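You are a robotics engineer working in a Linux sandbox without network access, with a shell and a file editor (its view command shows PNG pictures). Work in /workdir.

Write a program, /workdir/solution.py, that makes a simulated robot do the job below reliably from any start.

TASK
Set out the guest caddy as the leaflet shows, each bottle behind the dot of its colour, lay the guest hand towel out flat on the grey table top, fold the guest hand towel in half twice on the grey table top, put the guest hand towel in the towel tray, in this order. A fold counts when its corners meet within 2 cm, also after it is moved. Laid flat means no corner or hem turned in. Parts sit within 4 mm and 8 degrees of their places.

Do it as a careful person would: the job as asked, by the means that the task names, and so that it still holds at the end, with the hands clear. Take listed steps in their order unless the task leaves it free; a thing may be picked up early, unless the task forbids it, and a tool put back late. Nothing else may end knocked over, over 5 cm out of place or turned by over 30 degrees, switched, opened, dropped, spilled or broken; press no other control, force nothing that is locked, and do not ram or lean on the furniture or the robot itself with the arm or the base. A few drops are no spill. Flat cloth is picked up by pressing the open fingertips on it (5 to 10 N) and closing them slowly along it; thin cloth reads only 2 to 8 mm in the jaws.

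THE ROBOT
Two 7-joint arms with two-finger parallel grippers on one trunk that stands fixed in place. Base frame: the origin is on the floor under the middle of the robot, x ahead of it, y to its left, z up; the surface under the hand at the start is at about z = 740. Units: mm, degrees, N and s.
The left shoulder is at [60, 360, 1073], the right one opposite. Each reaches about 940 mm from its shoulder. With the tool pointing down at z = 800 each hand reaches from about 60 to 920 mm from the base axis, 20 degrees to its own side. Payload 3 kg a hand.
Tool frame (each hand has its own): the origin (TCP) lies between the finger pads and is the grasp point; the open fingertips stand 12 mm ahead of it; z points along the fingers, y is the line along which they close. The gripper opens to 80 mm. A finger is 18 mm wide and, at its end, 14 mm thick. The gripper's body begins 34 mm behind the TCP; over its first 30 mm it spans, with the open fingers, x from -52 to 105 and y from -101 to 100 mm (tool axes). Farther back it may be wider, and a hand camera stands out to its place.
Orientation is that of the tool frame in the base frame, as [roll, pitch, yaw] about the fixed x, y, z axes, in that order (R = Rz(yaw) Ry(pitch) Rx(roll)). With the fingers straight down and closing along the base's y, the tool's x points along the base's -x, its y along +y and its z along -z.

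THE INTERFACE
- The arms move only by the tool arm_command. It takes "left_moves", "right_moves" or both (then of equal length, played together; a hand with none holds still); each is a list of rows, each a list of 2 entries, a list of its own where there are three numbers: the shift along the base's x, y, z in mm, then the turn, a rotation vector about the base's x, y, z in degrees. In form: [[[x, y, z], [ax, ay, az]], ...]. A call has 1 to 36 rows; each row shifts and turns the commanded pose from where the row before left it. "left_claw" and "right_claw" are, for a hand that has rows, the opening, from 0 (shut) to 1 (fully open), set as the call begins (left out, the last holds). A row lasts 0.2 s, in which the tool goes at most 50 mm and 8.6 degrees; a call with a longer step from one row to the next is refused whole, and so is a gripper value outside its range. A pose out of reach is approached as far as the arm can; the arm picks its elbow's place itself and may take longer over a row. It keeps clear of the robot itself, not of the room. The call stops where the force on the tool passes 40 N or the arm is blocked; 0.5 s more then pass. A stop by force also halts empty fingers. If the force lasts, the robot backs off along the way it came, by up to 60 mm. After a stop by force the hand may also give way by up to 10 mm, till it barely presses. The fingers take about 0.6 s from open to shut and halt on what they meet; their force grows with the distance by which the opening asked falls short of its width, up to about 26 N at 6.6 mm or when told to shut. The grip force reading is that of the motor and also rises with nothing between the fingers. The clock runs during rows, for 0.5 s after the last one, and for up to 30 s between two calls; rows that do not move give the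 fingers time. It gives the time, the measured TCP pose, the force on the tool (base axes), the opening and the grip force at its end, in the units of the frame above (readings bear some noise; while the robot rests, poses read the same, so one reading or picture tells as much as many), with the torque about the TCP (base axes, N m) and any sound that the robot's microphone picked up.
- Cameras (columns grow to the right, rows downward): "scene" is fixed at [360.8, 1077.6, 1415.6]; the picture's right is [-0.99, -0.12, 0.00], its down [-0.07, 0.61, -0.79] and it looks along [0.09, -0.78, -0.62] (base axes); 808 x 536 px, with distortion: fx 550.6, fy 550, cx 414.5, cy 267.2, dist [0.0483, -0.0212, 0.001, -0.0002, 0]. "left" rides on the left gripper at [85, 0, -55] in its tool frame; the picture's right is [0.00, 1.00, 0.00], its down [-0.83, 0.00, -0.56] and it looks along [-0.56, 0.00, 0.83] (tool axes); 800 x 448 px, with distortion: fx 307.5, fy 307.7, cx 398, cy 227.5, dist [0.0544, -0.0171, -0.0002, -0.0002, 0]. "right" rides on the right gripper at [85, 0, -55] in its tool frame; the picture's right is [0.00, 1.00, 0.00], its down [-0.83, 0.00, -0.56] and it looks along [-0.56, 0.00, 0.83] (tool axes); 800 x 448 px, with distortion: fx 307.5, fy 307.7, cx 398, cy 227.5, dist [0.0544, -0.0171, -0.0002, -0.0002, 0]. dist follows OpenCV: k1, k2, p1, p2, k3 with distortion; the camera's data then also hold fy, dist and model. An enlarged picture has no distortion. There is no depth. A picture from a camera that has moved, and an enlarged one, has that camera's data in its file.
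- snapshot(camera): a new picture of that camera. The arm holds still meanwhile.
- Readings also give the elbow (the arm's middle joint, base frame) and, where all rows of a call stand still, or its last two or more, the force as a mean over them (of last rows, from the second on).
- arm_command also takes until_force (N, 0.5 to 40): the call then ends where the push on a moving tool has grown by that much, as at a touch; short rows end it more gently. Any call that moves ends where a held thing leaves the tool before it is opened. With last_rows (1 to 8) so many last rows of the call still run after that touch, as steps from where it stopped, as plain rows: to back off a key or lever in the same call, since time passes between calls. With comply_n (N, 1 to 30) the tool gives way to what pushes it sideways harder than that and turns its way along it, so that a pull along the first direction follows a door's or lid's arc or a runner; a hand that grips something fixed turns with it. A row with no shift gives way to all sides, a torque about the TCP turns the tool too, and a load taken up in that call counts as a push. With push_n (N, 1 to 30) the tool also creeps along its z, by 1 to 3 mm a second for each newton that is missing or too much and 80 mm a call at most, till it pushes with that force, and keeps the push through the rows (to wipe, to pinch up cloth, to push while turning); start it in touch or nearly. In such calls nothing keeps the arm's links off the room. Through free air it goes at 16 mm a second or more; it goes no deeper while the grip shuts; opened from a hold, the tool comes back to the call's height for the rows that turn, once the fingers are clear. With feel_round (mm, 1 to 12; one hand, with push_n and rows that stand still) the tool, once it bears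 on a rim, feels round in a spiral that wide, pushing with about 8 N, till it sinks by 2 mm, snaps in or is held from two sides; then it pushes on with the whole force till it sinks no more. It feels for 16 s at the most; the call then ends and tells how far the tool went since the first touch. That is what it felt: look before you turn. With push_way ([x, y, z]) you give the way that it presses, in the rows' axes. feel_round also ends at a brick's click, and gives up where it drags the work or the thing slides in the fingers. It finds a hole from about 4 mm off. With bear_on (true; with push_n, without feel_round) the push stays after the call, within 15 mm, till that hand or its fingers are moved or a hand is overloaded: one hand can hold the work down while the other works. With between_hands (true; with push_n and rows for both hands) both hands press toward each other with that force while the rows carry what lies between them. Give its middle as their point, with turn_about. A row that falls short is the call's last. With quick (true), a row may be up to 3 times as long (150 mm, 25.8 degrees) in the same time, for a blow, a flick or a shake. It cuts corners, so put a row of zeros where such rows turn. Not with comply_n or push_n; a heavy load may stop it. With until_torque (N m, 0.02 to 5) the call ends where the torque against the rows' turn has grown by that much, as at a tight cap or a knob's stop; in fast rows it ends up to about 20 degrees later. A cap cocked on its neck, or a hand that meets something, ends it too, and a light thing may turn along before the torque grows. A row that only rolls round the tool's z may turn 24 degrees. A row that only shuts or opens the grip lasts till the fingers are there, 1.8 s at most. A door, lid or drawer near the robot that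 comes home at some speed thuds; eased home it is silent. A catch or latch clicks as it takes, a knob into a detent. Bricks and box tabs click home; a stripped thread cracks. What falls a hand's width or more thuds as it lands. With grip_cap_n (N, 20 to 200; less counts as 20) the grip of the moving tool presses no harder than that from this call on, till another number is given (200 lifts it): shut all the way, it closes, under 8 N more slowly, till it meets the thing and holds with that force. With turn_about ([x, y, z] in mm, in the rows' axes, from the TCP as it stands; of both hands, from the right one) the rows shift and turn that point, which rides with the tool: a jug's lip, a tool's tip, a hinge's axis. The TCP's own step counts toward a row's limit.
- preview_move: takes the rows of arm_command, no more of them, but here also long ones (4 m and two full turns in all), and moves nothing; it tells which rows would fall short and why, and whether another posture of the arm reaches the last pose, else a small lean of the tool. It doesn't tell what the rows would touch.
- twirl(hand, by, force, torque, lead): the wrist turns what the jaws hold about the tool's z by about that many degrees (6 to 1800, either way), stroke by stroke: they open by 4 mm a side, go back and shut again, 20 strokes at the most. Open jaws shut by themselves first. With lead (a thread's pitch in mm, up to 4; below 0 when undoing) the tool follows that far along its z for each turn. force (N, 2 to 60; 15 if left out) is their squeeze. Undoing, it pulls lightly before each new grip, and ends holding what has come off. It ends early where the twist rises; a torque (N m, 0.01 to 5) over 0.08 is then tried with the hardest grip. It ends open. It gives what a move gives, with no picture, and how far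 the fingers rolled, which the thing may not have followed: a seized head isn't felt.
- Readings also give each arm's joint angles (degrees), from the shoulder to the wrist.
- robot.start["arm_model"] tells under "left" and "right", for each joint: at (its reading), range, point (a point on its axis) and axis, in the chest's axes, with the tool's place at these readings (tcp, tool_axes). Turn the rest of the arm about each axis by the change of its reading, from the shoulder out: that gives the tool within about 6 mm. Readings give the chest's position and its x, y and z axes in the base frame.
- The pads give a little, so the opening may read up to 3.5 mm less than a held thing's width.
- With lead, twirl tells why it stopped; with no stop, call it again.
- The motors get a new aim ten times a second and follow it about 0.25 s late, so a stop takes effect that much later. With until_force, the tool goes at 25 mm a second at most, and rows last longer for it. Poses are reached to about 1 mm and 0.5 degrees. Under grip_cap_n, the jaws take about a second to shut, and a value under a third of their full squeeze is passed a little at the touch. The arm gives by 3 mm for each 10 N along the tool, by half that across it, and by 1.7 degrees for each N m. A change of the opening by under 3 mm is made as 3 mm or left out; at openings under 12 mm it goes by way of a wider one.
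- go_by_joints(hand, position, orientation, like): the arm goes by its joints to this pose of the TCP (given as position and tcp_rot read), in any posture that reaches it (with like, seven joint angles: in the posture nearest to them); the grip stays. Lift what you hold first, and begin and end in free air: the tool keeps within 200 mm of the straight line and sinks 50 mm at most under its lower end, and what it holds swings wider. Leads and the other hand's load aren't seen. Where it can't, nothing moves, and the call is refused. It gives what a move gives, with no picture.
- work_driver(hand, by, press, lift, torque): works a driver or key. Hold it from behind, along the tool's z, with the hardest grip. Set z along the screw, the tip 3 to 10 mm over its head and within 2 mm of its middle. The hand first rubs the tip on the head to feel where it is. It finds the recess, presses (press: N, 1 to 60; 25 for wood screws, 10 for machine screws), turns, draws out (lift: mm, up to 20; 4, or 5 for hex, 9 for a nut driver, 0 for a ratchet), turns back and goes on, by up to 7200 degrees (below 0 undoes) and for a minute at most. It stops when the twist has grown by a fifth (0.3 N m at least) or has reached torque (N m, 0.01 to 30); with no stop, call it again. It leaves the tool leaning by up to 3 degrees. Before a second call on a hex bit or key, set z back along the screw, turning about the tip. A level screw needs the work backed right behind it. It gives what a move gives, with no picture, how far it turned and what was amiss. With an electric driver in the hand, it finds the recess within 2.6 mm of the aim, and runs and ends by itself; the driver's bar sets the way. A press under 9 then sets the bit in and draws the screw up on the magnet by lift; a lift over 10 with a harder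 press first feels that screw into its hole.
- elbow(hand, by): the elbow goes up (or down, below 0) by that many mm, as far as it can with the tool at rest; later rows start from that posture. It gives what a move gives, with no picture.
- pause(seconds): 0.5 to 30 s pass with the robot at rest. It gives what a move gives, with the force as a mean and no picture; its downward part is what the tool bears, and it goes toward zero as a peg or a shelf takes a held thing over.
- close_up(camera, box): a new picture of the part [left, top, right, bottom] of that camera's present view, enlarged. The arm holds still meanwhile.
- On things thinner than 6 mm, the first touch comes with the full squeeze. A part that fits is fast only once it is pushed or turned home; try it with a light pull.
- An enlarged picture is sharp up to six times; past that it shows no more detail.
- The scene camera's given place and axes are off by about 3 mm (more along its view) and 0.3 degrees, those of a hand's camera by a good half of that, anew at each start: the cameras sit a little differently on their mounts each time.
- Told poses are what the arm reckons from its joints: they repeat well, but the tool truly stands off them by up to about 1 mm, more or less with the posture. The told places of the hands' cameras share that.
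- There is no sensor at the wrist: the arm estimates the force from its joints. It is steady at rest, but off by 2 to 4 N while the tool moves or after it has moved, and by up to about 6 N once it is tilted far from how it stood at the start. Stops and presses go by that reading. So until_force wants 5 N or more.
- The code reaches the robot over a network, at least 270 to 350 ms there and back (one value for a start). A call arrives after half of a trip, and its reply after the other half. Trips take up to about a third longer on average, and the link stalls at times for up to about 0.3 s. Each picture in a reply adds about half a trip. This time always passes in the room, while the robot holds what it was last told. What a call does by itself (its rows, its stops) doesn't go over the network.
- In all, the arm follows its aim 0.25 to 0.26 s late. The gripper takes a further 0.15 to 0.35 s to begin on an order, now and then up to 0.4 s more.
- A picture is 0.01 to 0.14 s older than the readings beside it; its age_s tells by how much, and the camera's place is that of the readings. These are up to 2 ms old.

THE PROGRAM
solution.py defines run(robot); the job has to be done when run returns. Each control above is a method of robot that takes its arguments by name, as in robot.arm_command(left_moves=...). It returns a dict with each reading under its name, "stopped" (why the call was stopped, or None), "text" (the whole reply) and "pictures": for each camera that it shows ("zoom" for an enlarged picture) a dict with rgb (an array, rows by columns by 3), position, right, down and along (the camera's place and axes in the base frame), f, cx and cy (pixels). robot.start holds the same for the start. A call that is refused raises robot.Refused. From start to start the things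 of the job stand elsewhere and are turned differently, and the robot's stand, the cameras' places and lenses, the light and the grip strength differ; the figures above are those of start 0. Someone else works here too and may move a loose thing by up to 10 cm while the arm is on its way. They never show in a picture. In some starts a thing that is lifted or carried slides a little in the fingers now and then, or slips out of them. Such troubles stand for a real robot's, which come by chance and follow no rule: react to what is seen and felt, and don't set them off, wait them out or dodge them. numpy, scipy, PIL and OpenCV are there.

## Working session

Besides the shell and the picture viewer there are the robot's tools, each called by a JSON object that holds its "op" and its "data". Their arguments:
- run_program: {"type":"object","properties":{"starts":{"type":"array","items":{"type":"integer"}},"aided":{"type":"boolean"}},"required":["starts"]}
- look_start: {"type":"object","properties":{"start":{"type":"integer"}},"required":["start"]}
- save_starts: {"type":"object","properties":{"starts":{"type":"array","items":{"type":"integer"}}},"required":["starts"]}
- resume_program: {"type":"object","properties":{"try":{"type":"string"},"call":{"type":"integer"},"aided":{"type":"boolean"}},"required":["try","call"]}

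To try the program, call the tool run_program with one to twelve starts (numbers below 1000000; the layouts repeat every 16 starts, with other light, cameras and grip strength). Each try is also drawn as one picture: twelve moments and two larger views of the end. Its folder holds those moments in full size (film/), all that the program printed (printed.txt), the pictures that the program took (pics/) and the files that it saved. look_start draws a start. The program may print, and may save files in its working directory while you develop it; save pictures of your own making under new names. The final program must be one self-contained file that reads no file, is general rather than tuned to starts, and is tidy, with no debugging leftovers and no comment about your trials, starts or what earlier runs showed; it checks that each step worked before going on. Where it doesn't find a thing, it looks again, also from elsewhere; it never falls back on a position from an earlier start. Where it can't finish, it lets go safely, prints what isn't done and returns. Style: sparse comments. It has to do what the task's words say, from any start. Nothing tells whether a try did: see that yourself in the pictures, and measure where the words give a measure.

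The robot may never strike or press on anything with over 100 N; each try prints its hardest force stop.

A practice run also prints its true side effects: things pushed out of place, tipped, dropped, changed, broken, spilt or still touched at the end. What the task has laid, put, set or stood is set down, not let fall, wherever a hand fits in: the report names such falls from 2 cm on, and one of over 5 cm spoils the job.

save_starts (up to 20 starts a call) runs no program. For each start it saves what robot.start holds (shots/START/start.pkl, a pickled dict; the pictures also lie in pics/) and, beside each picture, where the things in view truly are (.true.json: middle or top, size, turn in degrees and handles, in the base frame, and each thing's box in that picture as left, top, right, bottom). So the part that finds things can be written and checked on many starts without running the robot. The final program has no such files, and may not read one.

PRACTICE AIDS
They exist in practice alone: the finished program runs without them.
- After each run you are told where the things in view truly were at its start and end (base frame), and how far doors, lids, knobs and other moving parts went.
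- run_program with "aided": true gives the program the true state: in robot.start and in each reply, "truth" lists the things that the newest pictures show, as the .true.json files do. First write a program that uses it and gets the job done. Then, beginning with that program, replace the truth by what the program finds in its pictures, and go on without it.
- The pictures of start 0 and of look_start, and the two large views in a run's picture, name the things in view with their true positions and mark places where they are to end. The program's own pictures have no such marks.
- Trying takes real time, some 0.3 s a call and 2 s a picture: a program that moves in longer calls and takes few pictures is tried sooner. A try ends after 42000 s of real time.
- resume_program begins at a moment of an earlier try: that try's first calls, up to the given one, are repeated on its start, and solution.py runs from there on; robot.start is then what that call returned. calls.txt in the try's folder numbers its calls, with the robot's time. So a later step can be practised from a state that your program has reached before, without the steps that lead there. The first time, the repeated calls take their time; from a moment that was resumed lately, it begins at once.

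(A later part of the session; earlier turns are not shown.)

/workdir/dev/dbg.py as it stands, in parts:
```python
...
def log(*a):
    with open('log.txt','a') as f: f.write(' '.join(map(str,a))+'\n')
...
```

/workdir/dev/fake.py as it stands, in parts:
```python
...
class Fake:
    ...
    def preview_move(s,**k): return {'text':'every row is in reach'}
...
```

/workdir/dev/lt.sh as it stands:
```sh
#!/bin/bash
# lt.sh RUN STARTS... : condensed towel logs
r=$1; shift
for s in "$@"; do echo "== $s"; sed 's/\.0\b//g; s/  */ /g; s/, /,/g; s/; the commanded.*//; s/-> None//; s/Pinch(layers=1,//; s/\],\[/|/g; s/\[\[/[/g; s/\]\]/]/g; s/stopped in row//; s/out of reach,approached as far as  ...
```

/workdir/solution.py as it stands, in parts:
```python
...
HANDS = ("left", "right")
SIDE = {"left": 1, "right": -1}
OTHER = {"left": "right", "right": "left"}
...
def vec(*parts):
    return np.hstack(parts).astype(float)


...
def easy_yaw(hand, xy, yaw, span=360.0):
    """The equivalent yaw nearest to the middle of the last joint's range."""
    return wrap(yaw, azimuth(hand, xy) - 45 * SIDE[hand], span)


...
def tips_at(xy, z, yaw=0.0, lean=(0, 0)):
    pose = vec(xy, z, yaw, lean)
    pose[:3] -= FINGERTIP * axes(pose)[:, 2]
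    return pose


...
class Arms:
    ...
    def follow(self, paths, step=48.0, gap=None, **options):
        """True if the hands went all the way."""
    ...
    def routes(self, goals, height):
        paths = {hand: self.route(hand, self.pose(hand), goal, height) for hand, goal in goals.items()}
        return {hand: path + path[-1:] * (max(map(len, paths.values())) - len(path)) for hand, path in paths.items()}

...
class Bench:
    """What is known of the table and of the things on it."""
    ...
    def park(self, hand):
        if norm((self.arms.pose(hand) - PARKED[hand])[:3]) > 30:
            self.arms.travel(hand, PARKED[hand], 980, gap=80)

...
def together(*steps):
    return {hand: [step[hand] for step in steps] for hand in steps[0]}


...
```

```bash
cd /workdir; X=" sight" dev/lt.sh 020 5 7 8 10 13 14
```

```text
== 5
4 10 choose_site  [ 411.5 -189.5] [ 611.5 -229.5] edge 380 cpu3
wipe 25 depth=34,gap=50,roll=0,in_jaws=26)
6 20 start [618,-229,743|684,-155,743|655,-57,743|412,-122,750] 0.31 812
 hems 23:5 3-:6.9 3-:6.9 23:7
12 40.5 pinch -> True [3.1,2.9] [426,-126,763,-42,4,-4|583,-269,763,142,-5,4] 
 STOP 15 47  6 (right hand): the force on the tool changed by as much as was asked
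15 47 draw_taut 110.00 -> 114.17 [0.9,-5.3,-0.7|0,1.2,0.3] 
19 62.1 lay  fully False 
22 71.7 laid [433,-407,765|695,-293,743|623,-63,743|513,-72,751] 0.58 789
 area 0.589 [293.7 258.6 209.8 353.2]
 hems 01:2.8 -0:5.1 12:5.2 0-:5.5
27 88.6 pinch -> True [5.5,4.9] [425,-72,762,-91,0,-0|427,-317,763,64,3,5] 
30 95.9 draw_taut 121.94 -> 133.01 [0.2,-1.4,-0.7|-1.7,0.7,0.5] 
34 111 lay  fully False 
37 121.3 laid [409,-401,744|582,-351,743|493,23,743|493,-48,749] 0.53 790
 area 0.541 [201.9 382.6 131.4 384.5]
 hems 12:4.8 -2:5.5 1-:6.4 -0:6.4
43 142.5 pinch -> True [5.5,4.7] [389,-164,762,-86,0,0|410,-385,764,124,-7,10] 
46 150.3 draw_taut 110.00 -> 132.82 [-0.9,-1.1,-1.9|-0.8,0,-1.6] 
50 165.1 lay  fully False 
53 174.9 laid [523,-346,743|554,-251,743|475,-70,743|471,33,760] 0.37 792
 area 0.384 [135.2 403.1 88.9 383.9]
 hems --:6.5 1-:6.6 --:7.1 0-:7.3
59 193.5 pinch -> False [0,3.1] [542,-240,764,107,-4,11|478,-1,763,-71,-2,6] 
62 199.6 lay  fully False 
65 209.6 laid [527,-345,743|557,-252,743|480,-71,743|467,31,758] 0.35 787
 area 0.372 [131.6 392.7 82.1 370.6]
 hems 13:6.6 1-:7 --:7.1 --:7.2
70 226.7 pinch -> True [5.2,5.2] [414,32,762,-106,0,-0|423,-295,762,87,0,0] 
76 245.5 lay  fully False 
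79 256.5 laid [449,-377,766|384,-348,743|443,20,743|439,4,750] 0.35 797
 area 0.363 [159. 388.2 117. 353.7]
 hems --:6.7 --:6.7 --:7 --:7.2
84 272.5 pinch -> True [4.7,9.4] [391,-8,762,-101,0,-0|405,-256,763,62,3,5] 
87 279.1 draw_taut 124.13 -> 132.36 [1.1,-3.7,-0.7|-1,0.7,-1.2] 
91 294 lay  fully False 
94 303.7 laid [369,-349,747|397,-384,743|463,-40,747|401,-77,780] 0.34 810
 area 0.346 False
== 7
6 8.4 choose_site  [368.4 119.5] [568.4 119.5] edge 336 cpu4
wipe 25 depth=34,gap=50,roll=4,in_jaws=26)
9 24.4 start [583,101,743|658,166,743|643,267,743|399,240,750] 0.31 807
 hems 23:4.5 3-:6.1 3-:6.6 23:6.7
 PREVIEW 10 right hand would fall short: row 9,10,11 (row 9: the arm would meet the other arm; short by 155 mm and 5 degrees; another posture of the arm reaches the last 
 PREVIEW 12 right hand would fall short: row 7,8,9 (row 7: the arm would meet the other arm; short by 182 mm and 6 degrees; another posture of the arm reaches the last po
17 46.8 pinch -> True [2.9,4.3] [412,234,762,-53,3,2|538,63,764,126,-7,17] 
 STOP 20 53.7  9 (left hand): the force on the tool changed by as much as was asked
20 53.7 draw_taut 110.00 -> 119.06 [0.3,-3.5,-1|-0.1,2.9,-0.5] 
24 68.9 lay  fully False 
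27 78.2 laid [373,53,745|613,-54,743|573,263,743|471,245,749] 0.56 785
 area 0.576 False
 hems 12:4.4 -2:5.7 -1:5.9 --:6.2
32 94.8 pinch -> True [5.5,2.8] [382,236,762,-89,4,0|350,16,764,46,15,10] 
35 103 draw_taut 110.00 -> 133.21 [-0.2,-1.1,-0.5|-0.5,-0.2,1] 
39 117.4 lay  fully False 
42 127.3 laid [459,-92,771|589,-44,744|429,333,743|384,258,748] 0.59 802
 area 0.615 [219.5 408.7 116.9 397.9]
 hems 12:5.1 --:5.4 -2:5.6 1-:6
48 145.3 pinch -> False [2.9,0] [577,-24,765,105,6,-36|431,317,762,-53,-3,-2] 
51 151.4 lay  fully True 
54 160.2 laid [479,-89,771|602,-39,747|445,339,743|395,263,750] 0.61 805
 area 0.626 [208. 409.3 137.2 403.2]
 hems 12:5 --:5.4 -2:5.8 --:5.9
59 176.7 pinch -> True [3.5,4.9] [584,-23,765,110,8,-35|441,321,763,-58,-0,-7] 
65 196.8 lay  fully True 
68 206.1 laid [643,-66,779|379,-23,769|368,251,756|636,307,743] 0.66 799
 area 0.691 [285.8 391. 284.7 294.9]
 hems 32:3.5 32:5.7 -3:6.2 32:6.4
73 222.9 pinch -> True [4.3,4.8] [640,50,762,85,-4,0|636,294,762,-73,-4,-1] 
 STOP 76 229.6  7 (left hand): the force on the tool changed by as much as was asked
76 229.6 draw_taut 121.90 -> 129.46 [0.8,-3.1,-0.5|1.2,3.5,0.6] 
81 245.1 lay  fully False 
84 255.1 laid [337,-88,760|600,-84,743|556,287,743|482,250,748] 0.6 782
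 area 0.616 [270.1 377. 187.2 370.5]
 hems --:6 -2:6 12:6.3 1-:7.1
89 271.2 pinch -> True [4.6,7.1] [382,260,762,-88,4,0|384,10,763,88,4,6] 
 STOP 92 278  6 (left hand): the force on the tool changed by as much as was asked
92 278 draw_taut 124.89 -> 130.12 [1.7,-3,-0.3|0.6,3.3,-1] 
96 292.3 lay  fully False 
99 302.2 laid [332,-51,750|475,-49,748|440,280,743|404,227,753] 0.39 804
 area 0.407 [145.7 352.7 124.6 367.4]
== 8
6 9 choose_site  [358. 60.1] [598. 20.1] edge 336 cpu3
wipe 25 depth=34,gap=50,roll=4,in_jaws=26)
9 24.5 start [567,83,743|632,150,743|606,247,773|369,194,744] 0.28 815
 hems -3:4.2 -3:6.4 3-:6.8 23:7
14 39.8 pinch -> True [2.9,4.6] [385,188,762,-40,3,3|529,44,764,127,-8,17] 
 STOP 17 46  5 (right hand): the force on the tool changed by as much as was asked
17 46 draw_taut 110.00 -> 111.47 [-1.9,-1.6,1.3|0.6,3.5,0.5] 
21 60.5 lay  fully False 
24 70 laid [398,-108,743|627,-70,744|565,170,743|480,174,751] 0.46 803
 area 0.467 [283.6 260.9 190.2 268.6]
 hems 12:4.3 -1:5.8 --:6.1 -1:6.2
29 88.2 pinch -> True [6.8,4.8] [614,-62,763,111,-6,4|556,156,763,-93,-4,-6] 
32 95.7 draw_taut 111.64 -> 133.33 [-1.4,-0.1,0.1|0.2,0.9,-1.4] 
36 111.9 lay  fully True 
39 121.2 laid [630,-157,744|363,-82,752|349,214,744|635,197,743] 0.74 783
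 area 0.759 [274.1 357.2 296.5 325.9]
 hems 10:4.1 32:5.2 0-:5.8 32:6.1
44 135.8 pinch -> False [3.8,0] [623,-144,762,86,-4,0|635,107,763,-87,-4,-6] 
47 141.8 lay  fully False 
50 150.4 laid [639,-156,747|375,-104,752|349,215,745|639,180,743] 0.73 780
 area 0.751 [268.4 344. 299.2 341.3]
 hems 32:4.7 10:5 -2:6 0-:6.1
55 167.9 pinch -> True [6.7,4.9] [622,172,764,-187,-18,-2|360,204,762,-2,-0,-4] 
58 174.7 draw_taut 129.72 -> 132.68 [-1.7,-1.3,0.2|1.7,2.2,-0.3] 
64 192.4 lay  fully True 
67 201.6 laid [665,247,785|720,-9,749|408,-82,747|355,187,769] 0.77 792
 area 0.811 [365.9 280.1 338.8 307. ]
 hems -1:6.1 1-:6.3 10:6.4 -1:6.9
73 219.4 pinch -> False [0,4.9] [454,-48,765,7,29,8|702,-7,765,190,23,8] 
76 225 lay  fully False 
79 235.7 laid [672,249,755|729,-22,747|422,-100,747|376,172,775] 0.77 786
 area 0.803 [361.8 282.3 309.9 313.2]
 hems 10:4.3 -1:6.1 0-:6.2 10:6.3
84 250.9 pinch -> True [7.2,8.6] [382,162,762,-110,4,-1|387,-81,763,85,5,6] 
 STOP 86 256  5 (right hand): the force on the tool changed by as much as was asked
86 256 draw_taut 120.86 -> 122.83 [-2.3,-2.3,0.8|-0.1,3,-1.5] 
90 271.1 lay  fully False 
93 280.1 laid [584,206,809|630,-33,747|449,-65,749|499,217,751] 0.6 809
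 area 0.63 [267.5 265.3 249.6 304.3]
== 10
6 9.3 choose_site  [418.5 48. ] [658.5 48. ] edge 388 cpu3
wipe 25 depth=34,gap=50,roll=4,in_jaws=26)
8 19.4 start [592,-81,743|677,-26,743|666,76,743|423,66,747] 0.29 811
 hems 23:4.8 23:6.8 3-:6.8 -3:7
13 36.6 pinch -> True [4.4,4.8] [650,73,764,-208,-12,2|439,66,762,32,2,-3] 
16 46.7 draw_taut 110.00 -> 131.86 [-0.2,-5.2,-0.2|1.9,4.7,0.6] 
20 61.6 lay  fully True 
23 70.2 laid [830,-101,743|827,196,743|416,194,743|417,-98,744] 1 752
 area 1.03 [415.3 297.3 413.9 297.8]
30 86 pinch -> False [0,4.8] [423,185,762,-89,4,0|426,-84,762,91,4,0] 
33 92.3 fold -> False 
47 126.1 pinch -> False [0,4.4] [412,184,762,-87,4,0|424,-84,762,93,4,0] 
50 132.4 fold -> False 
64 164.8 pinch -> True [4.4,47] [405,182,762,-87,4,0|418,-85,762,93,4,0] 
 STOP 65 166.2  3 (right hand): the held thing left the tool
67 170.1 put_down -> False 
67 170.1 fold -> False 
70 179.9 fold1 [793,-103,743|790,194,743|381,198,741|378,-90,740] 1 748
ERR1 [-409. 4.] [-415. 13.] [416.1 297.2 412.9 291.8]
== 13
6 9.1 choose_site  [249.2 10.1] [449.2 -29.9] edge 187 cpu4
wipe 0 depth=34,gap=50,roll=0,in_jaws=26)
9 26.1 start [420,74,743|514,119,743|526,203,743|281,246,749] 0.31 806
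 hems 23:5.4 -2:6.6 3-:6.9 --:7
15 51.5 pinch -> True [4.3,4.5] [364,47,764,16,17,5|508,199,762,226,-0,0] 
18 61.9 draw_taut 110.00 -> 133.82 [0.3,-1.9,-2.1|0.8,1.1,0.5] 
22 76.3 lay  fully False 
25 84.8 laid [306,203,761|447,72,743|350,-133,756|366,42,757] 0.35 800
 area 0.374 False
 hems 21:7.2 21:7.5 0-:8.5 21:9.4
30 99.4 pinch -> True [4.8] [429,77,762,130,-0,0] 
36 117.9 lay  fully False 
38 122 laid [459,-60,772|333,-62,776|586,-114,760|511,-41,743] 0.4 788
 area 0.421 [339.1 158.9 330.5 110.4]
 hems -2:5.6 --:5.8 --:6.2 2-:6.6
43 140 pinch -> True [4.3,14] [495,64,765,-208,-26,14|275,-8,762,30,0,0] 
46 150 draw_taut 113.52 -> 131.66 [0.6,-6.3,-0.2|0.1,4.2,0.6] 
50 164.9 lay  fully False 
53 173.4 laid [300,41,747|369,-58,764|479,29,743|284,167,743] 0.35 798
 area 0.358 [ 84.7 333.5 131.2 331.2]
 hems 2-:5.8 2-:6.6 -2:7.7 --:8
58 188.3 pinch -> True [4.3] [461,42,765,119,12,-21] 
64 207.5 lay  fully False 
66 211.6 laid [494,46,743|570,-101,750|323,-70,757|436,-50,756] 0.37 779
 area 0.391 [336.7 193.2 323.7 99.7]
 hems --:6.4 --:6.8 -1:7 --:7.2
71 229.6 pinch -> True [5.3,5.2] [456,57,763,-164,-6,-2|262,-45,763,70,2,6] 
73 237.3 draw_taut 110.00 -> 133.29 [1.2,-3.8,0.7|1.1,2.4,0.6] 
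77 251.9 lay  fully False 
80 260.4 laid [297,222,743|416,6,743|333,-153,745|346,76,748] 0.39 790
 area 0.403 [149.6 397.7 114.6 329.2]
 hems --:5.7 1-:6.5 --:6.6 --:7.1
85 278.7 pinch -> True [4.5,4.5] [256,239,765,-93,2,30|240,-44,765,85,2,24] 
90 301.1 lay  fully False 
93 309.8 laid [275,186,747|333,-67,743|374,-191,764|456,52,750] 0.46 786
 area 0.488 [172.4 269.3 231.8 318.5]
== 14
6 9 choose_site  [359.9 219.2] [559.9 219.2] edge 238 cpu3
wipe 25 depth=34,gap=50,roll=4,in_jaws=26)
9 25 start [448,145,743|541,188,743|555,268,743|309,320,748] 0.3 806
 hems 23:4.7 23:6.8 -2:6.8 23:7
15 45.1 pinch -> True [14.3,3.8] [346,328,764,-173,-17,-6|385,123,764,101,2,13] 
 STOP 18 53  8 (left hand): the force on the tool changed by as much as was asked
18 53 draw_taut 110.00 -> 117.36 [1.1,-4.9,-1.3|-1.2,4,2] 
22 68.2 lay  fully False 
25 78.7 laid [395,174,743|601,25,745|512,399,743|486,345,758] 0.56 782
 area 0.578 [240.6 383.4 168.7 309.3]
 hems 12:4.6 -1:5.3 -2:5.6 1-:6
30 96.3 pinch -> True [4.5,4.2] [350,126,764,-66,9,-9|583,33,764,179,12,4] 
33 103.3 draw_taut 125.42 -> 132.59 [-1,0,-0.9|1.4,1.7,0.8] 
37 117.8 lay  fully True 
42 130.5 laid [419,344,743|333,72,743|739,142,743|683,428,744] 0.88 768
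 area 0.899 [410.4 293.1 334.1 295.7]
 hems 23:2.9 -1:5.3 12:5.5 -2:5.7
47 147.6 pinch -> True [13.6,4.5] [367,340,762,-82,4,1|340,85,763,86,4,6] 
50 153.8 draw_taut 127.60 -> 132.93 [0.9,-0.5,-1.5|-0.3,1,1.4] 
54 170.1 lay  fully False 
57 180.5 laid [388,345,779|459,78,745|691,193,743|552,398,743] 0.65 783
 area 0.674 False
 hems 12:4.3 2-:6 12:6.1 --:6.5
63 200.6 pinch -> True [4.5,4.5] [455,95,764,72,-8,-10|676,197,764,-163,-18,-2] 
66 208.2 draw_taut 121.11 -> 133.29 [-0.2,-0.3,0|0.5,0.5,1.4] 
71 225.7 lay  fully True 
74 235.3 laid [593,129,767|361,79,758|352,369,755|632,398,763] 0.64 776
 area 0.673 [248.8 351.6 289.3 301.3]
 hems 32:4.4 2-:6.1 -2:6.4 21:6.5
79 252.2 pinch -> True [3.5,9.4] [360,356,763,-78,5,-5|379,109,762,20,1,-4] 
82 259.5 draw_taut 124.05 -> 132.80 [0.6,0.7,-2.1|-0.4,0.9,0.8] 
86 274.3 lay  fully False 
89 283.9 laid [495,-13,746|455,66,748|509,401,750|586,388,754] 0.61 774
 area 0.629 [168.1 414.8 187.9 404. ]
 hems 03:5.4 0-:5.7 -3:5.9 --:6.3
94 300.6 pinch -> True [5.9,4.5] [490,2,762,74,-4,1|577,378,762,-97,-4,0] 
102 322.6 lay  fully True 
106 334.8 laid [371,76,743|659,25,746|644,439,743|362,361,745] 0.84 780
 area 0.855 [292.7 415.3 291.9 310.1]
```

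```bash
cd /workdir; python dev/tv.py 020 0,5,7,8,13,14 220
```

```text
(no output)
```

View /workdir/dev/a.png

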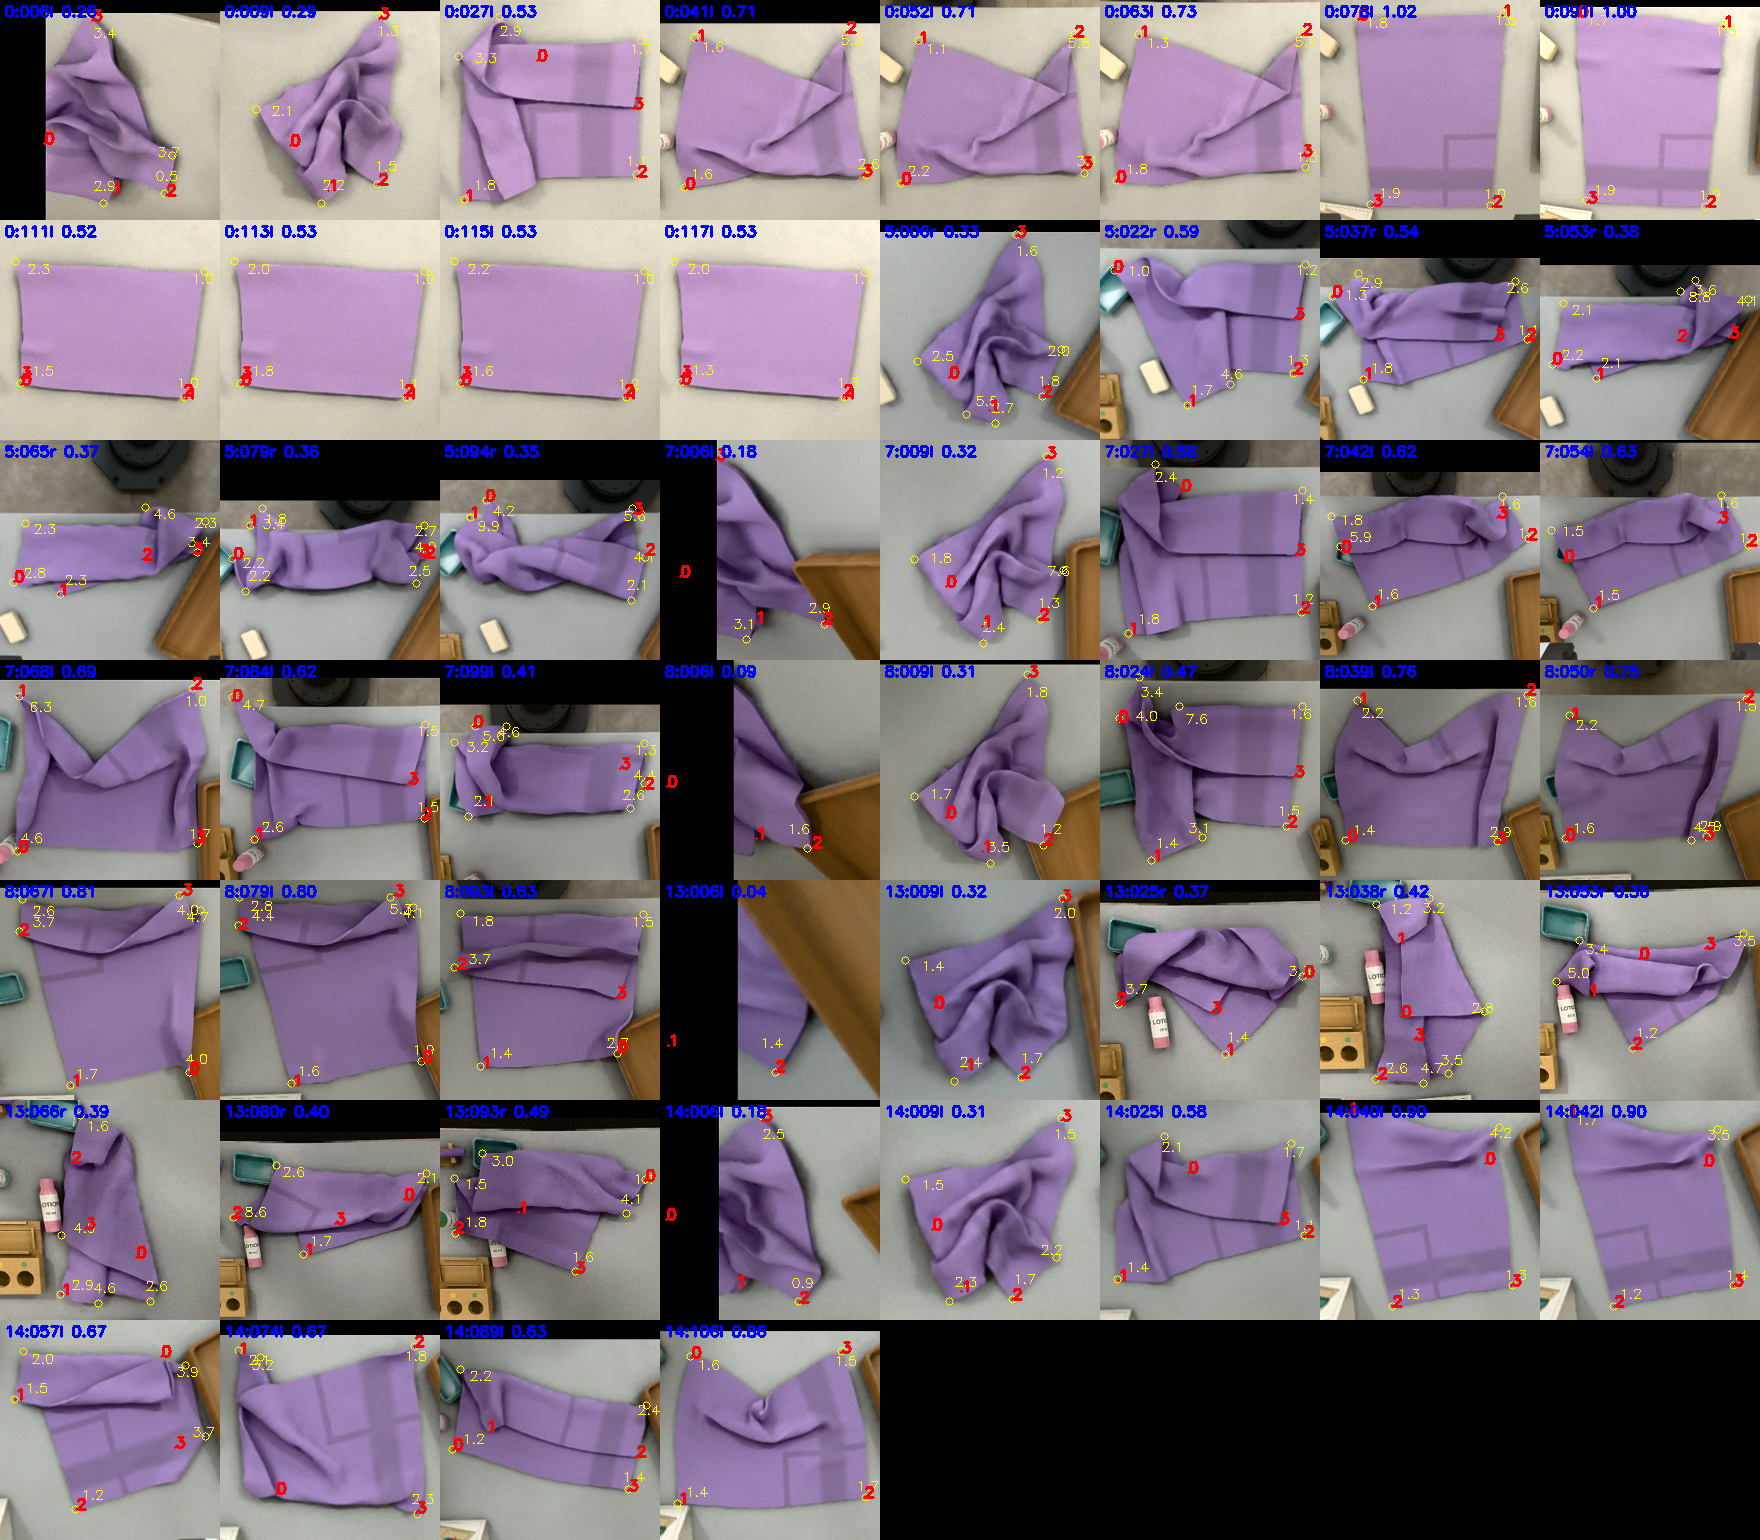

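```bash
cd /workdir; cat > dev/r2.py <<'E'
def pair(far,x,y,z,pf,pn):
    return {far:tips_at((x-14,y),z,easy_yaw(far,vec(x,y),180),(-pf,0)),OTHER[far]:tips_at((x-186,y),z,easy_yaw(OTHER[far],vec(x-186,y),0),(pn,0))}
def sweep(A,far,x,pf,pn,d,tag):
    ys=np.arange(0,421,30)*d; steps=[pair(far,x,0,900,pf,pn)]+[pair(far,x,y,754,pf,pn) for y in ys]
    rows=A.rows(together(*steps),400,60); n=len(rows['left'])-len(ys)
    t=A.robot._r.preview_move(**{h+'_moves':m for h,m in rows.items()})['text']
    log('SW',tag,far,x,pf,pn,d,n,'|',t.replace('\n',' ')[:700])
def state(A,tag): log(tag,[(np.int32(A.now[h+'_elbow']).tolist(),np.int32(A.now[h+'_joint angles']).tolist()) for h in HANDS])
@guarded
def run(robot):
    b=Bench(robot); A=b.arms; log(robot.start['arm_model'])
    for far in HANDS:
        for h in HANDS: b.park(h)
        A.follow(A.routes(pair(far,620,0,1000,18,18),1000)); state(A,'hover')
        for x,pf,pn,d in itertools.product((540,600,660,720),(0,12,24,36),(0,12,24,36),(1,-1)): sweep(A,far,x,pf,pn,d,'plain')
        for who in (far,OTHER[far]):
            A.now=robot.elbow(hand=who,by=-60); state(A,'elbow '+who); log(A.now['text'][-300:])
            for x,pf,pn,d in itertools.product((600,),(12,24),(12,24),(1,-1)): sweep(A,far,x,pf,pn,d,'elbow-'+who)
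            for y in (100,0): A.follow(together(pair(far,620,y*SIDE[far],1000,18,18))); state(A,'moved')
E
cat src/*.py dev/dbg.py dev/c3.py dev/r2.py > solution.py
```

```text
(no output)
```

{"op": "run_program", "data": {"starts": [9], "aided": true}}

```text
start 9: the program ran to its end; ended at 161 s after 307 calls; force stops 0; side effects: none; picture: runs/021_start9/film.png
truly, at the start (base frame, mm): guest shampoo bottle middle [537.0, -326.0, 786.0], turned -88.0 degrees; guest conditioner bottle middle [518.0, -406.0, 786.0], turned -104.0 degrees; guest lotion bottle middle [649.0, -196.0, 786.0], turned -76.0 degrees; guest beaker middle [404.0, -519.0, 783.0], turned -141.0 degrees; guest soap dish middle [461.0, -320.0, 748.0], turned -79.0 degrees; guest soap middle [451.0, -432.0, 751.0], turned -84.0 degrees; guest toothbrush middle [380.0, -380.0, 761.0], turned -10.0 degrees; guest hand towel middle [541.0, -4.0, 762.0], its own corners [[577.0, -67.0, 743.0], [646.0, 13.0, 743.0], [619.0, 90.0, 743.0], [368.0, 39.0, 750.0]], 31% lying open; grey table top top [688.0, 0.0, 740.0], turned -90.0 degrees; towel tray top [629.0, 373.0, 746.0], turned -69.0 degrees; guest caddy middle [642.0, -360.0, 757.0], turned -90.0 degrees; toothbrush rest middle [386.0, -357.0, 749.0], turned -100.0 degrees; towel tray middle [629.0, 373.0, 757.0], turned -69.0 degrees; caddy leaflet middle [885.0, -298.0, 873.0], turned -94.0 degrees
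truly, at the end (base frame, mm): guest shampoo bottle middle [537.0, -326.0, 786.0], turned -88.0 degrees; guest conditioner bottle middle [518.0, -406.0, 786.0], turned -104.0 degrees; guest lotion bottle middle [649.0, -196.0, 786.0], turned -76.0 degrees; guest beaker middle [404.0, -519.0, 783.0], turned -141.0 degrees; guest soap dish middle [461.0, -320.0, 748.0], turned -79.0 degrees; guest soap middle [451.0, -432.0, 751.0], turned -84.0 degrees; guest toothbrush middle [380.0, -380.0, 761.0], turned -10.0 degrees; guest hand towel middle [541.0, -4.0, 762.0], its own corners [[577.0, -67.0, 743.0], [646.0, 13.0, 743.0], [619.0, 90.0, 743.0], [368.0, 39.0, 750.0]], 31% lying open; grey table top top [688.0, 0.0, 740.0], turned -90.0 degrees; towel tray top [629.0, 373.0, 746.0], turned -69.0 degrees; caddy leaflet middle [885.0, -298.0, 873.0], turned -94.0 degrees; guest caddy middle [642.0, -360.0, 757.0], turned -90.0 degrees; toothbrush rest middle [386.0, -357.0, 749.0], turned -100.0 degrees
```

```bash
cd /workdir; ls; ls src dev; wc -l src/*.py; cat dev/r2.py; head -c 1500 runs/021_start9/log.txt; echo; grep -c SW runs/021_start9/log.txt
```

```text
dev
pics
runs
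shots
solution.py
src
src_017
start0
dev:
a.png
b.png
c1.py
c2.py
c3.py
c4.py
cam.py
data.py
dbg.py
e1.py
e2.py
e3.py
e4.py
e5.py
e6.py
e7.py
e8.py
e9.py
fake.py
faketowel.py
layouts.py
lg.sh
lib0.py
lib1.py
lib2.py
lt.sh
mont.py
o1.txt
o2.txt
r2.py
sig.py
sites.py
t1.py
t10.py
t2.py
t3.py
t4.py
t5.py
t6.py
t7.py
t8.py
t9.py
tv.py
tw.py
vz.py
w1.py

src:
a_base.py
b_sight.py
c_things.py
d_bench.py
e_caddy.py
f_outline.py
g_towel.py
  304 src/a_base.py
  310 src/b_sight.py
  171 src/c_things.py
  111 src/d_bench.py
  385 src/e_caddy.py
  106 src/f_outline.py
  360 src/g_towel.py
 1747 total
def pair(far,x,y,z,pf,pn):
    return {far:tips_at((x-14,y),z,easy_yaw(far,vec(x,y),180),(-pf,0)),OTHER[far]:tips_at((x-186,y),z,easy_yaw(OTHER[far],vec(x-186,y),0),(pn,0))}
def sweep(A,far,x,pf,pn,d,tag):
    ys=np.arange(0,421,30)*d; steps=[pair(far,x,0,900,pf,pn)]+[pair(far,x,y,754,pf,pn) for y in ys]
    rows=A.rows(together(*steps),400,60); n=len(rows['left'])-len(ys)
    t=A.robot._r.preview_move(**{h+'_moves':m for h,m in rows.items()})['text']
    log('SW',tag,far,x,pf,pn,d,n,'|',t.replace('\n',' ')[:700])
def state(A,tag): log(tag,[(np.int32(A.now[h+'_elbow']).tolist(),np.int32(A.now[h+'_joint angles']).tolist()) for h in HANDS])
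@guarded
def run(robot):
    b=Bench(robot); A=b.arms; log(robot.start['arm_model'])
    for far in HANDS:
        for h in HANDS: b.park(h)
        A.follow(A.routes(pair(far,620,0,1000,18,18),1000)); state(A,'hover')
        for x,pf,pn,d in itertools.product((540,600,660,720),(0,12,24,36),(0,12,24,36),(1,-1)): sweep(A,far,x,pf,pn,d,'plain')
        for who in (far,OTHER[far]):
            A.now=robot.elbow(hand=who,by=-60); state(A,'elbow '+who); log(A.now['text'][-300:])
            for x,pf,pn,d in itertools.product((600,),(12,24),(12,24),(1,-1)): sweep(A,far,x,pf,pn,d,'elbow-'+who)
            for y in (100,0): A.follow(together(pair(far,620,y*SIDE[far],1000,18,18))); state(A,'moved')
{'left': {'at': [15.43, 14.49, 4.35, 106.96, -1.29, 58.6, 20.36], 'range': [[-164.0, 164.0], [-99.0, 99.0], [-164.0, 164.0], [6.0, 174.0], [-164.0, 164.0], [-33.0, 179.0], [-209.0, 119.0]], 'point': [[60.0, 360.0, 0.0], [60.0, 360.0, 0.0], [136.2, 339.0, 305.9], [211.3, 311.7, 285.4], [559.6, 184.8, 155.6], [559.6, 184.8, 155.6], [642.2, 154.2, 48.6]], 'axis': [[0.0, 0.0, -1.0], [0.2661, 0.964, 0.0], [-0.2412, 0.0666, -0.9682], [0.3361, 0.9416, -0.019], [-0.8004, 0.2963, 0.5212], [0.3472, 0.9378, 0.0002], [0.0, -0.0002, 1.0]], 'slides': [False, False, False, False, False, False, False], 'tcp': [642.2, 154.3, -51.4], 'tool_axes': [[-1.0, -0.0007, 0.0], [-0.0007, 1.0, 0.0002], [0.0, 0.0002, -1.0]]}, 'right': {'at': [3.06, -10.07, 4.0, 136.29, 0.89, 53.73, 6.43], 'range': [[-164.0, 164.0], [-99.0, 99.0], [-164.0, 164.0], [6.0, 174.0], [-164.0, 164.0], [-33.0, 179.0], [-209.0, 119.0]], 'point': [[60.0, -360.0, 0.0], [60.0, -360.0, 0.0], [4.8, -362.9, 311.1], [85.4, -352.9, 325.5], [441.5, -311.1, 165.0], [441.5, -311.1, 165.0], [529.0, -301.2, 58.1]], 'axis': [[0.0, 0.0, 1.0], [-0.0533, 0.9986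, 0.0], [-0.1746, -0.0093, 0.9846], [-0.1218, 0.9925, -0.0122], [0.8014, 0.0911, -0.5912], [-0.1127, 0.9936, 0.0003], [0.0005, 0.0003, -1.0]], 'slides': [False, False, False, False, False, False, False], 'tcp': [529.0, -301.1, -41.9], 'tool_axes': [[-1.0, -0.0008, -0.0005], [-0.0008, 1.0, 0.0003], [0.0005, 0.0003, -1.0]]}}
hover [([275, 255, 1295], [22, 32, 11, 79, 3, 83, -148]), ([80, -307,
288
```

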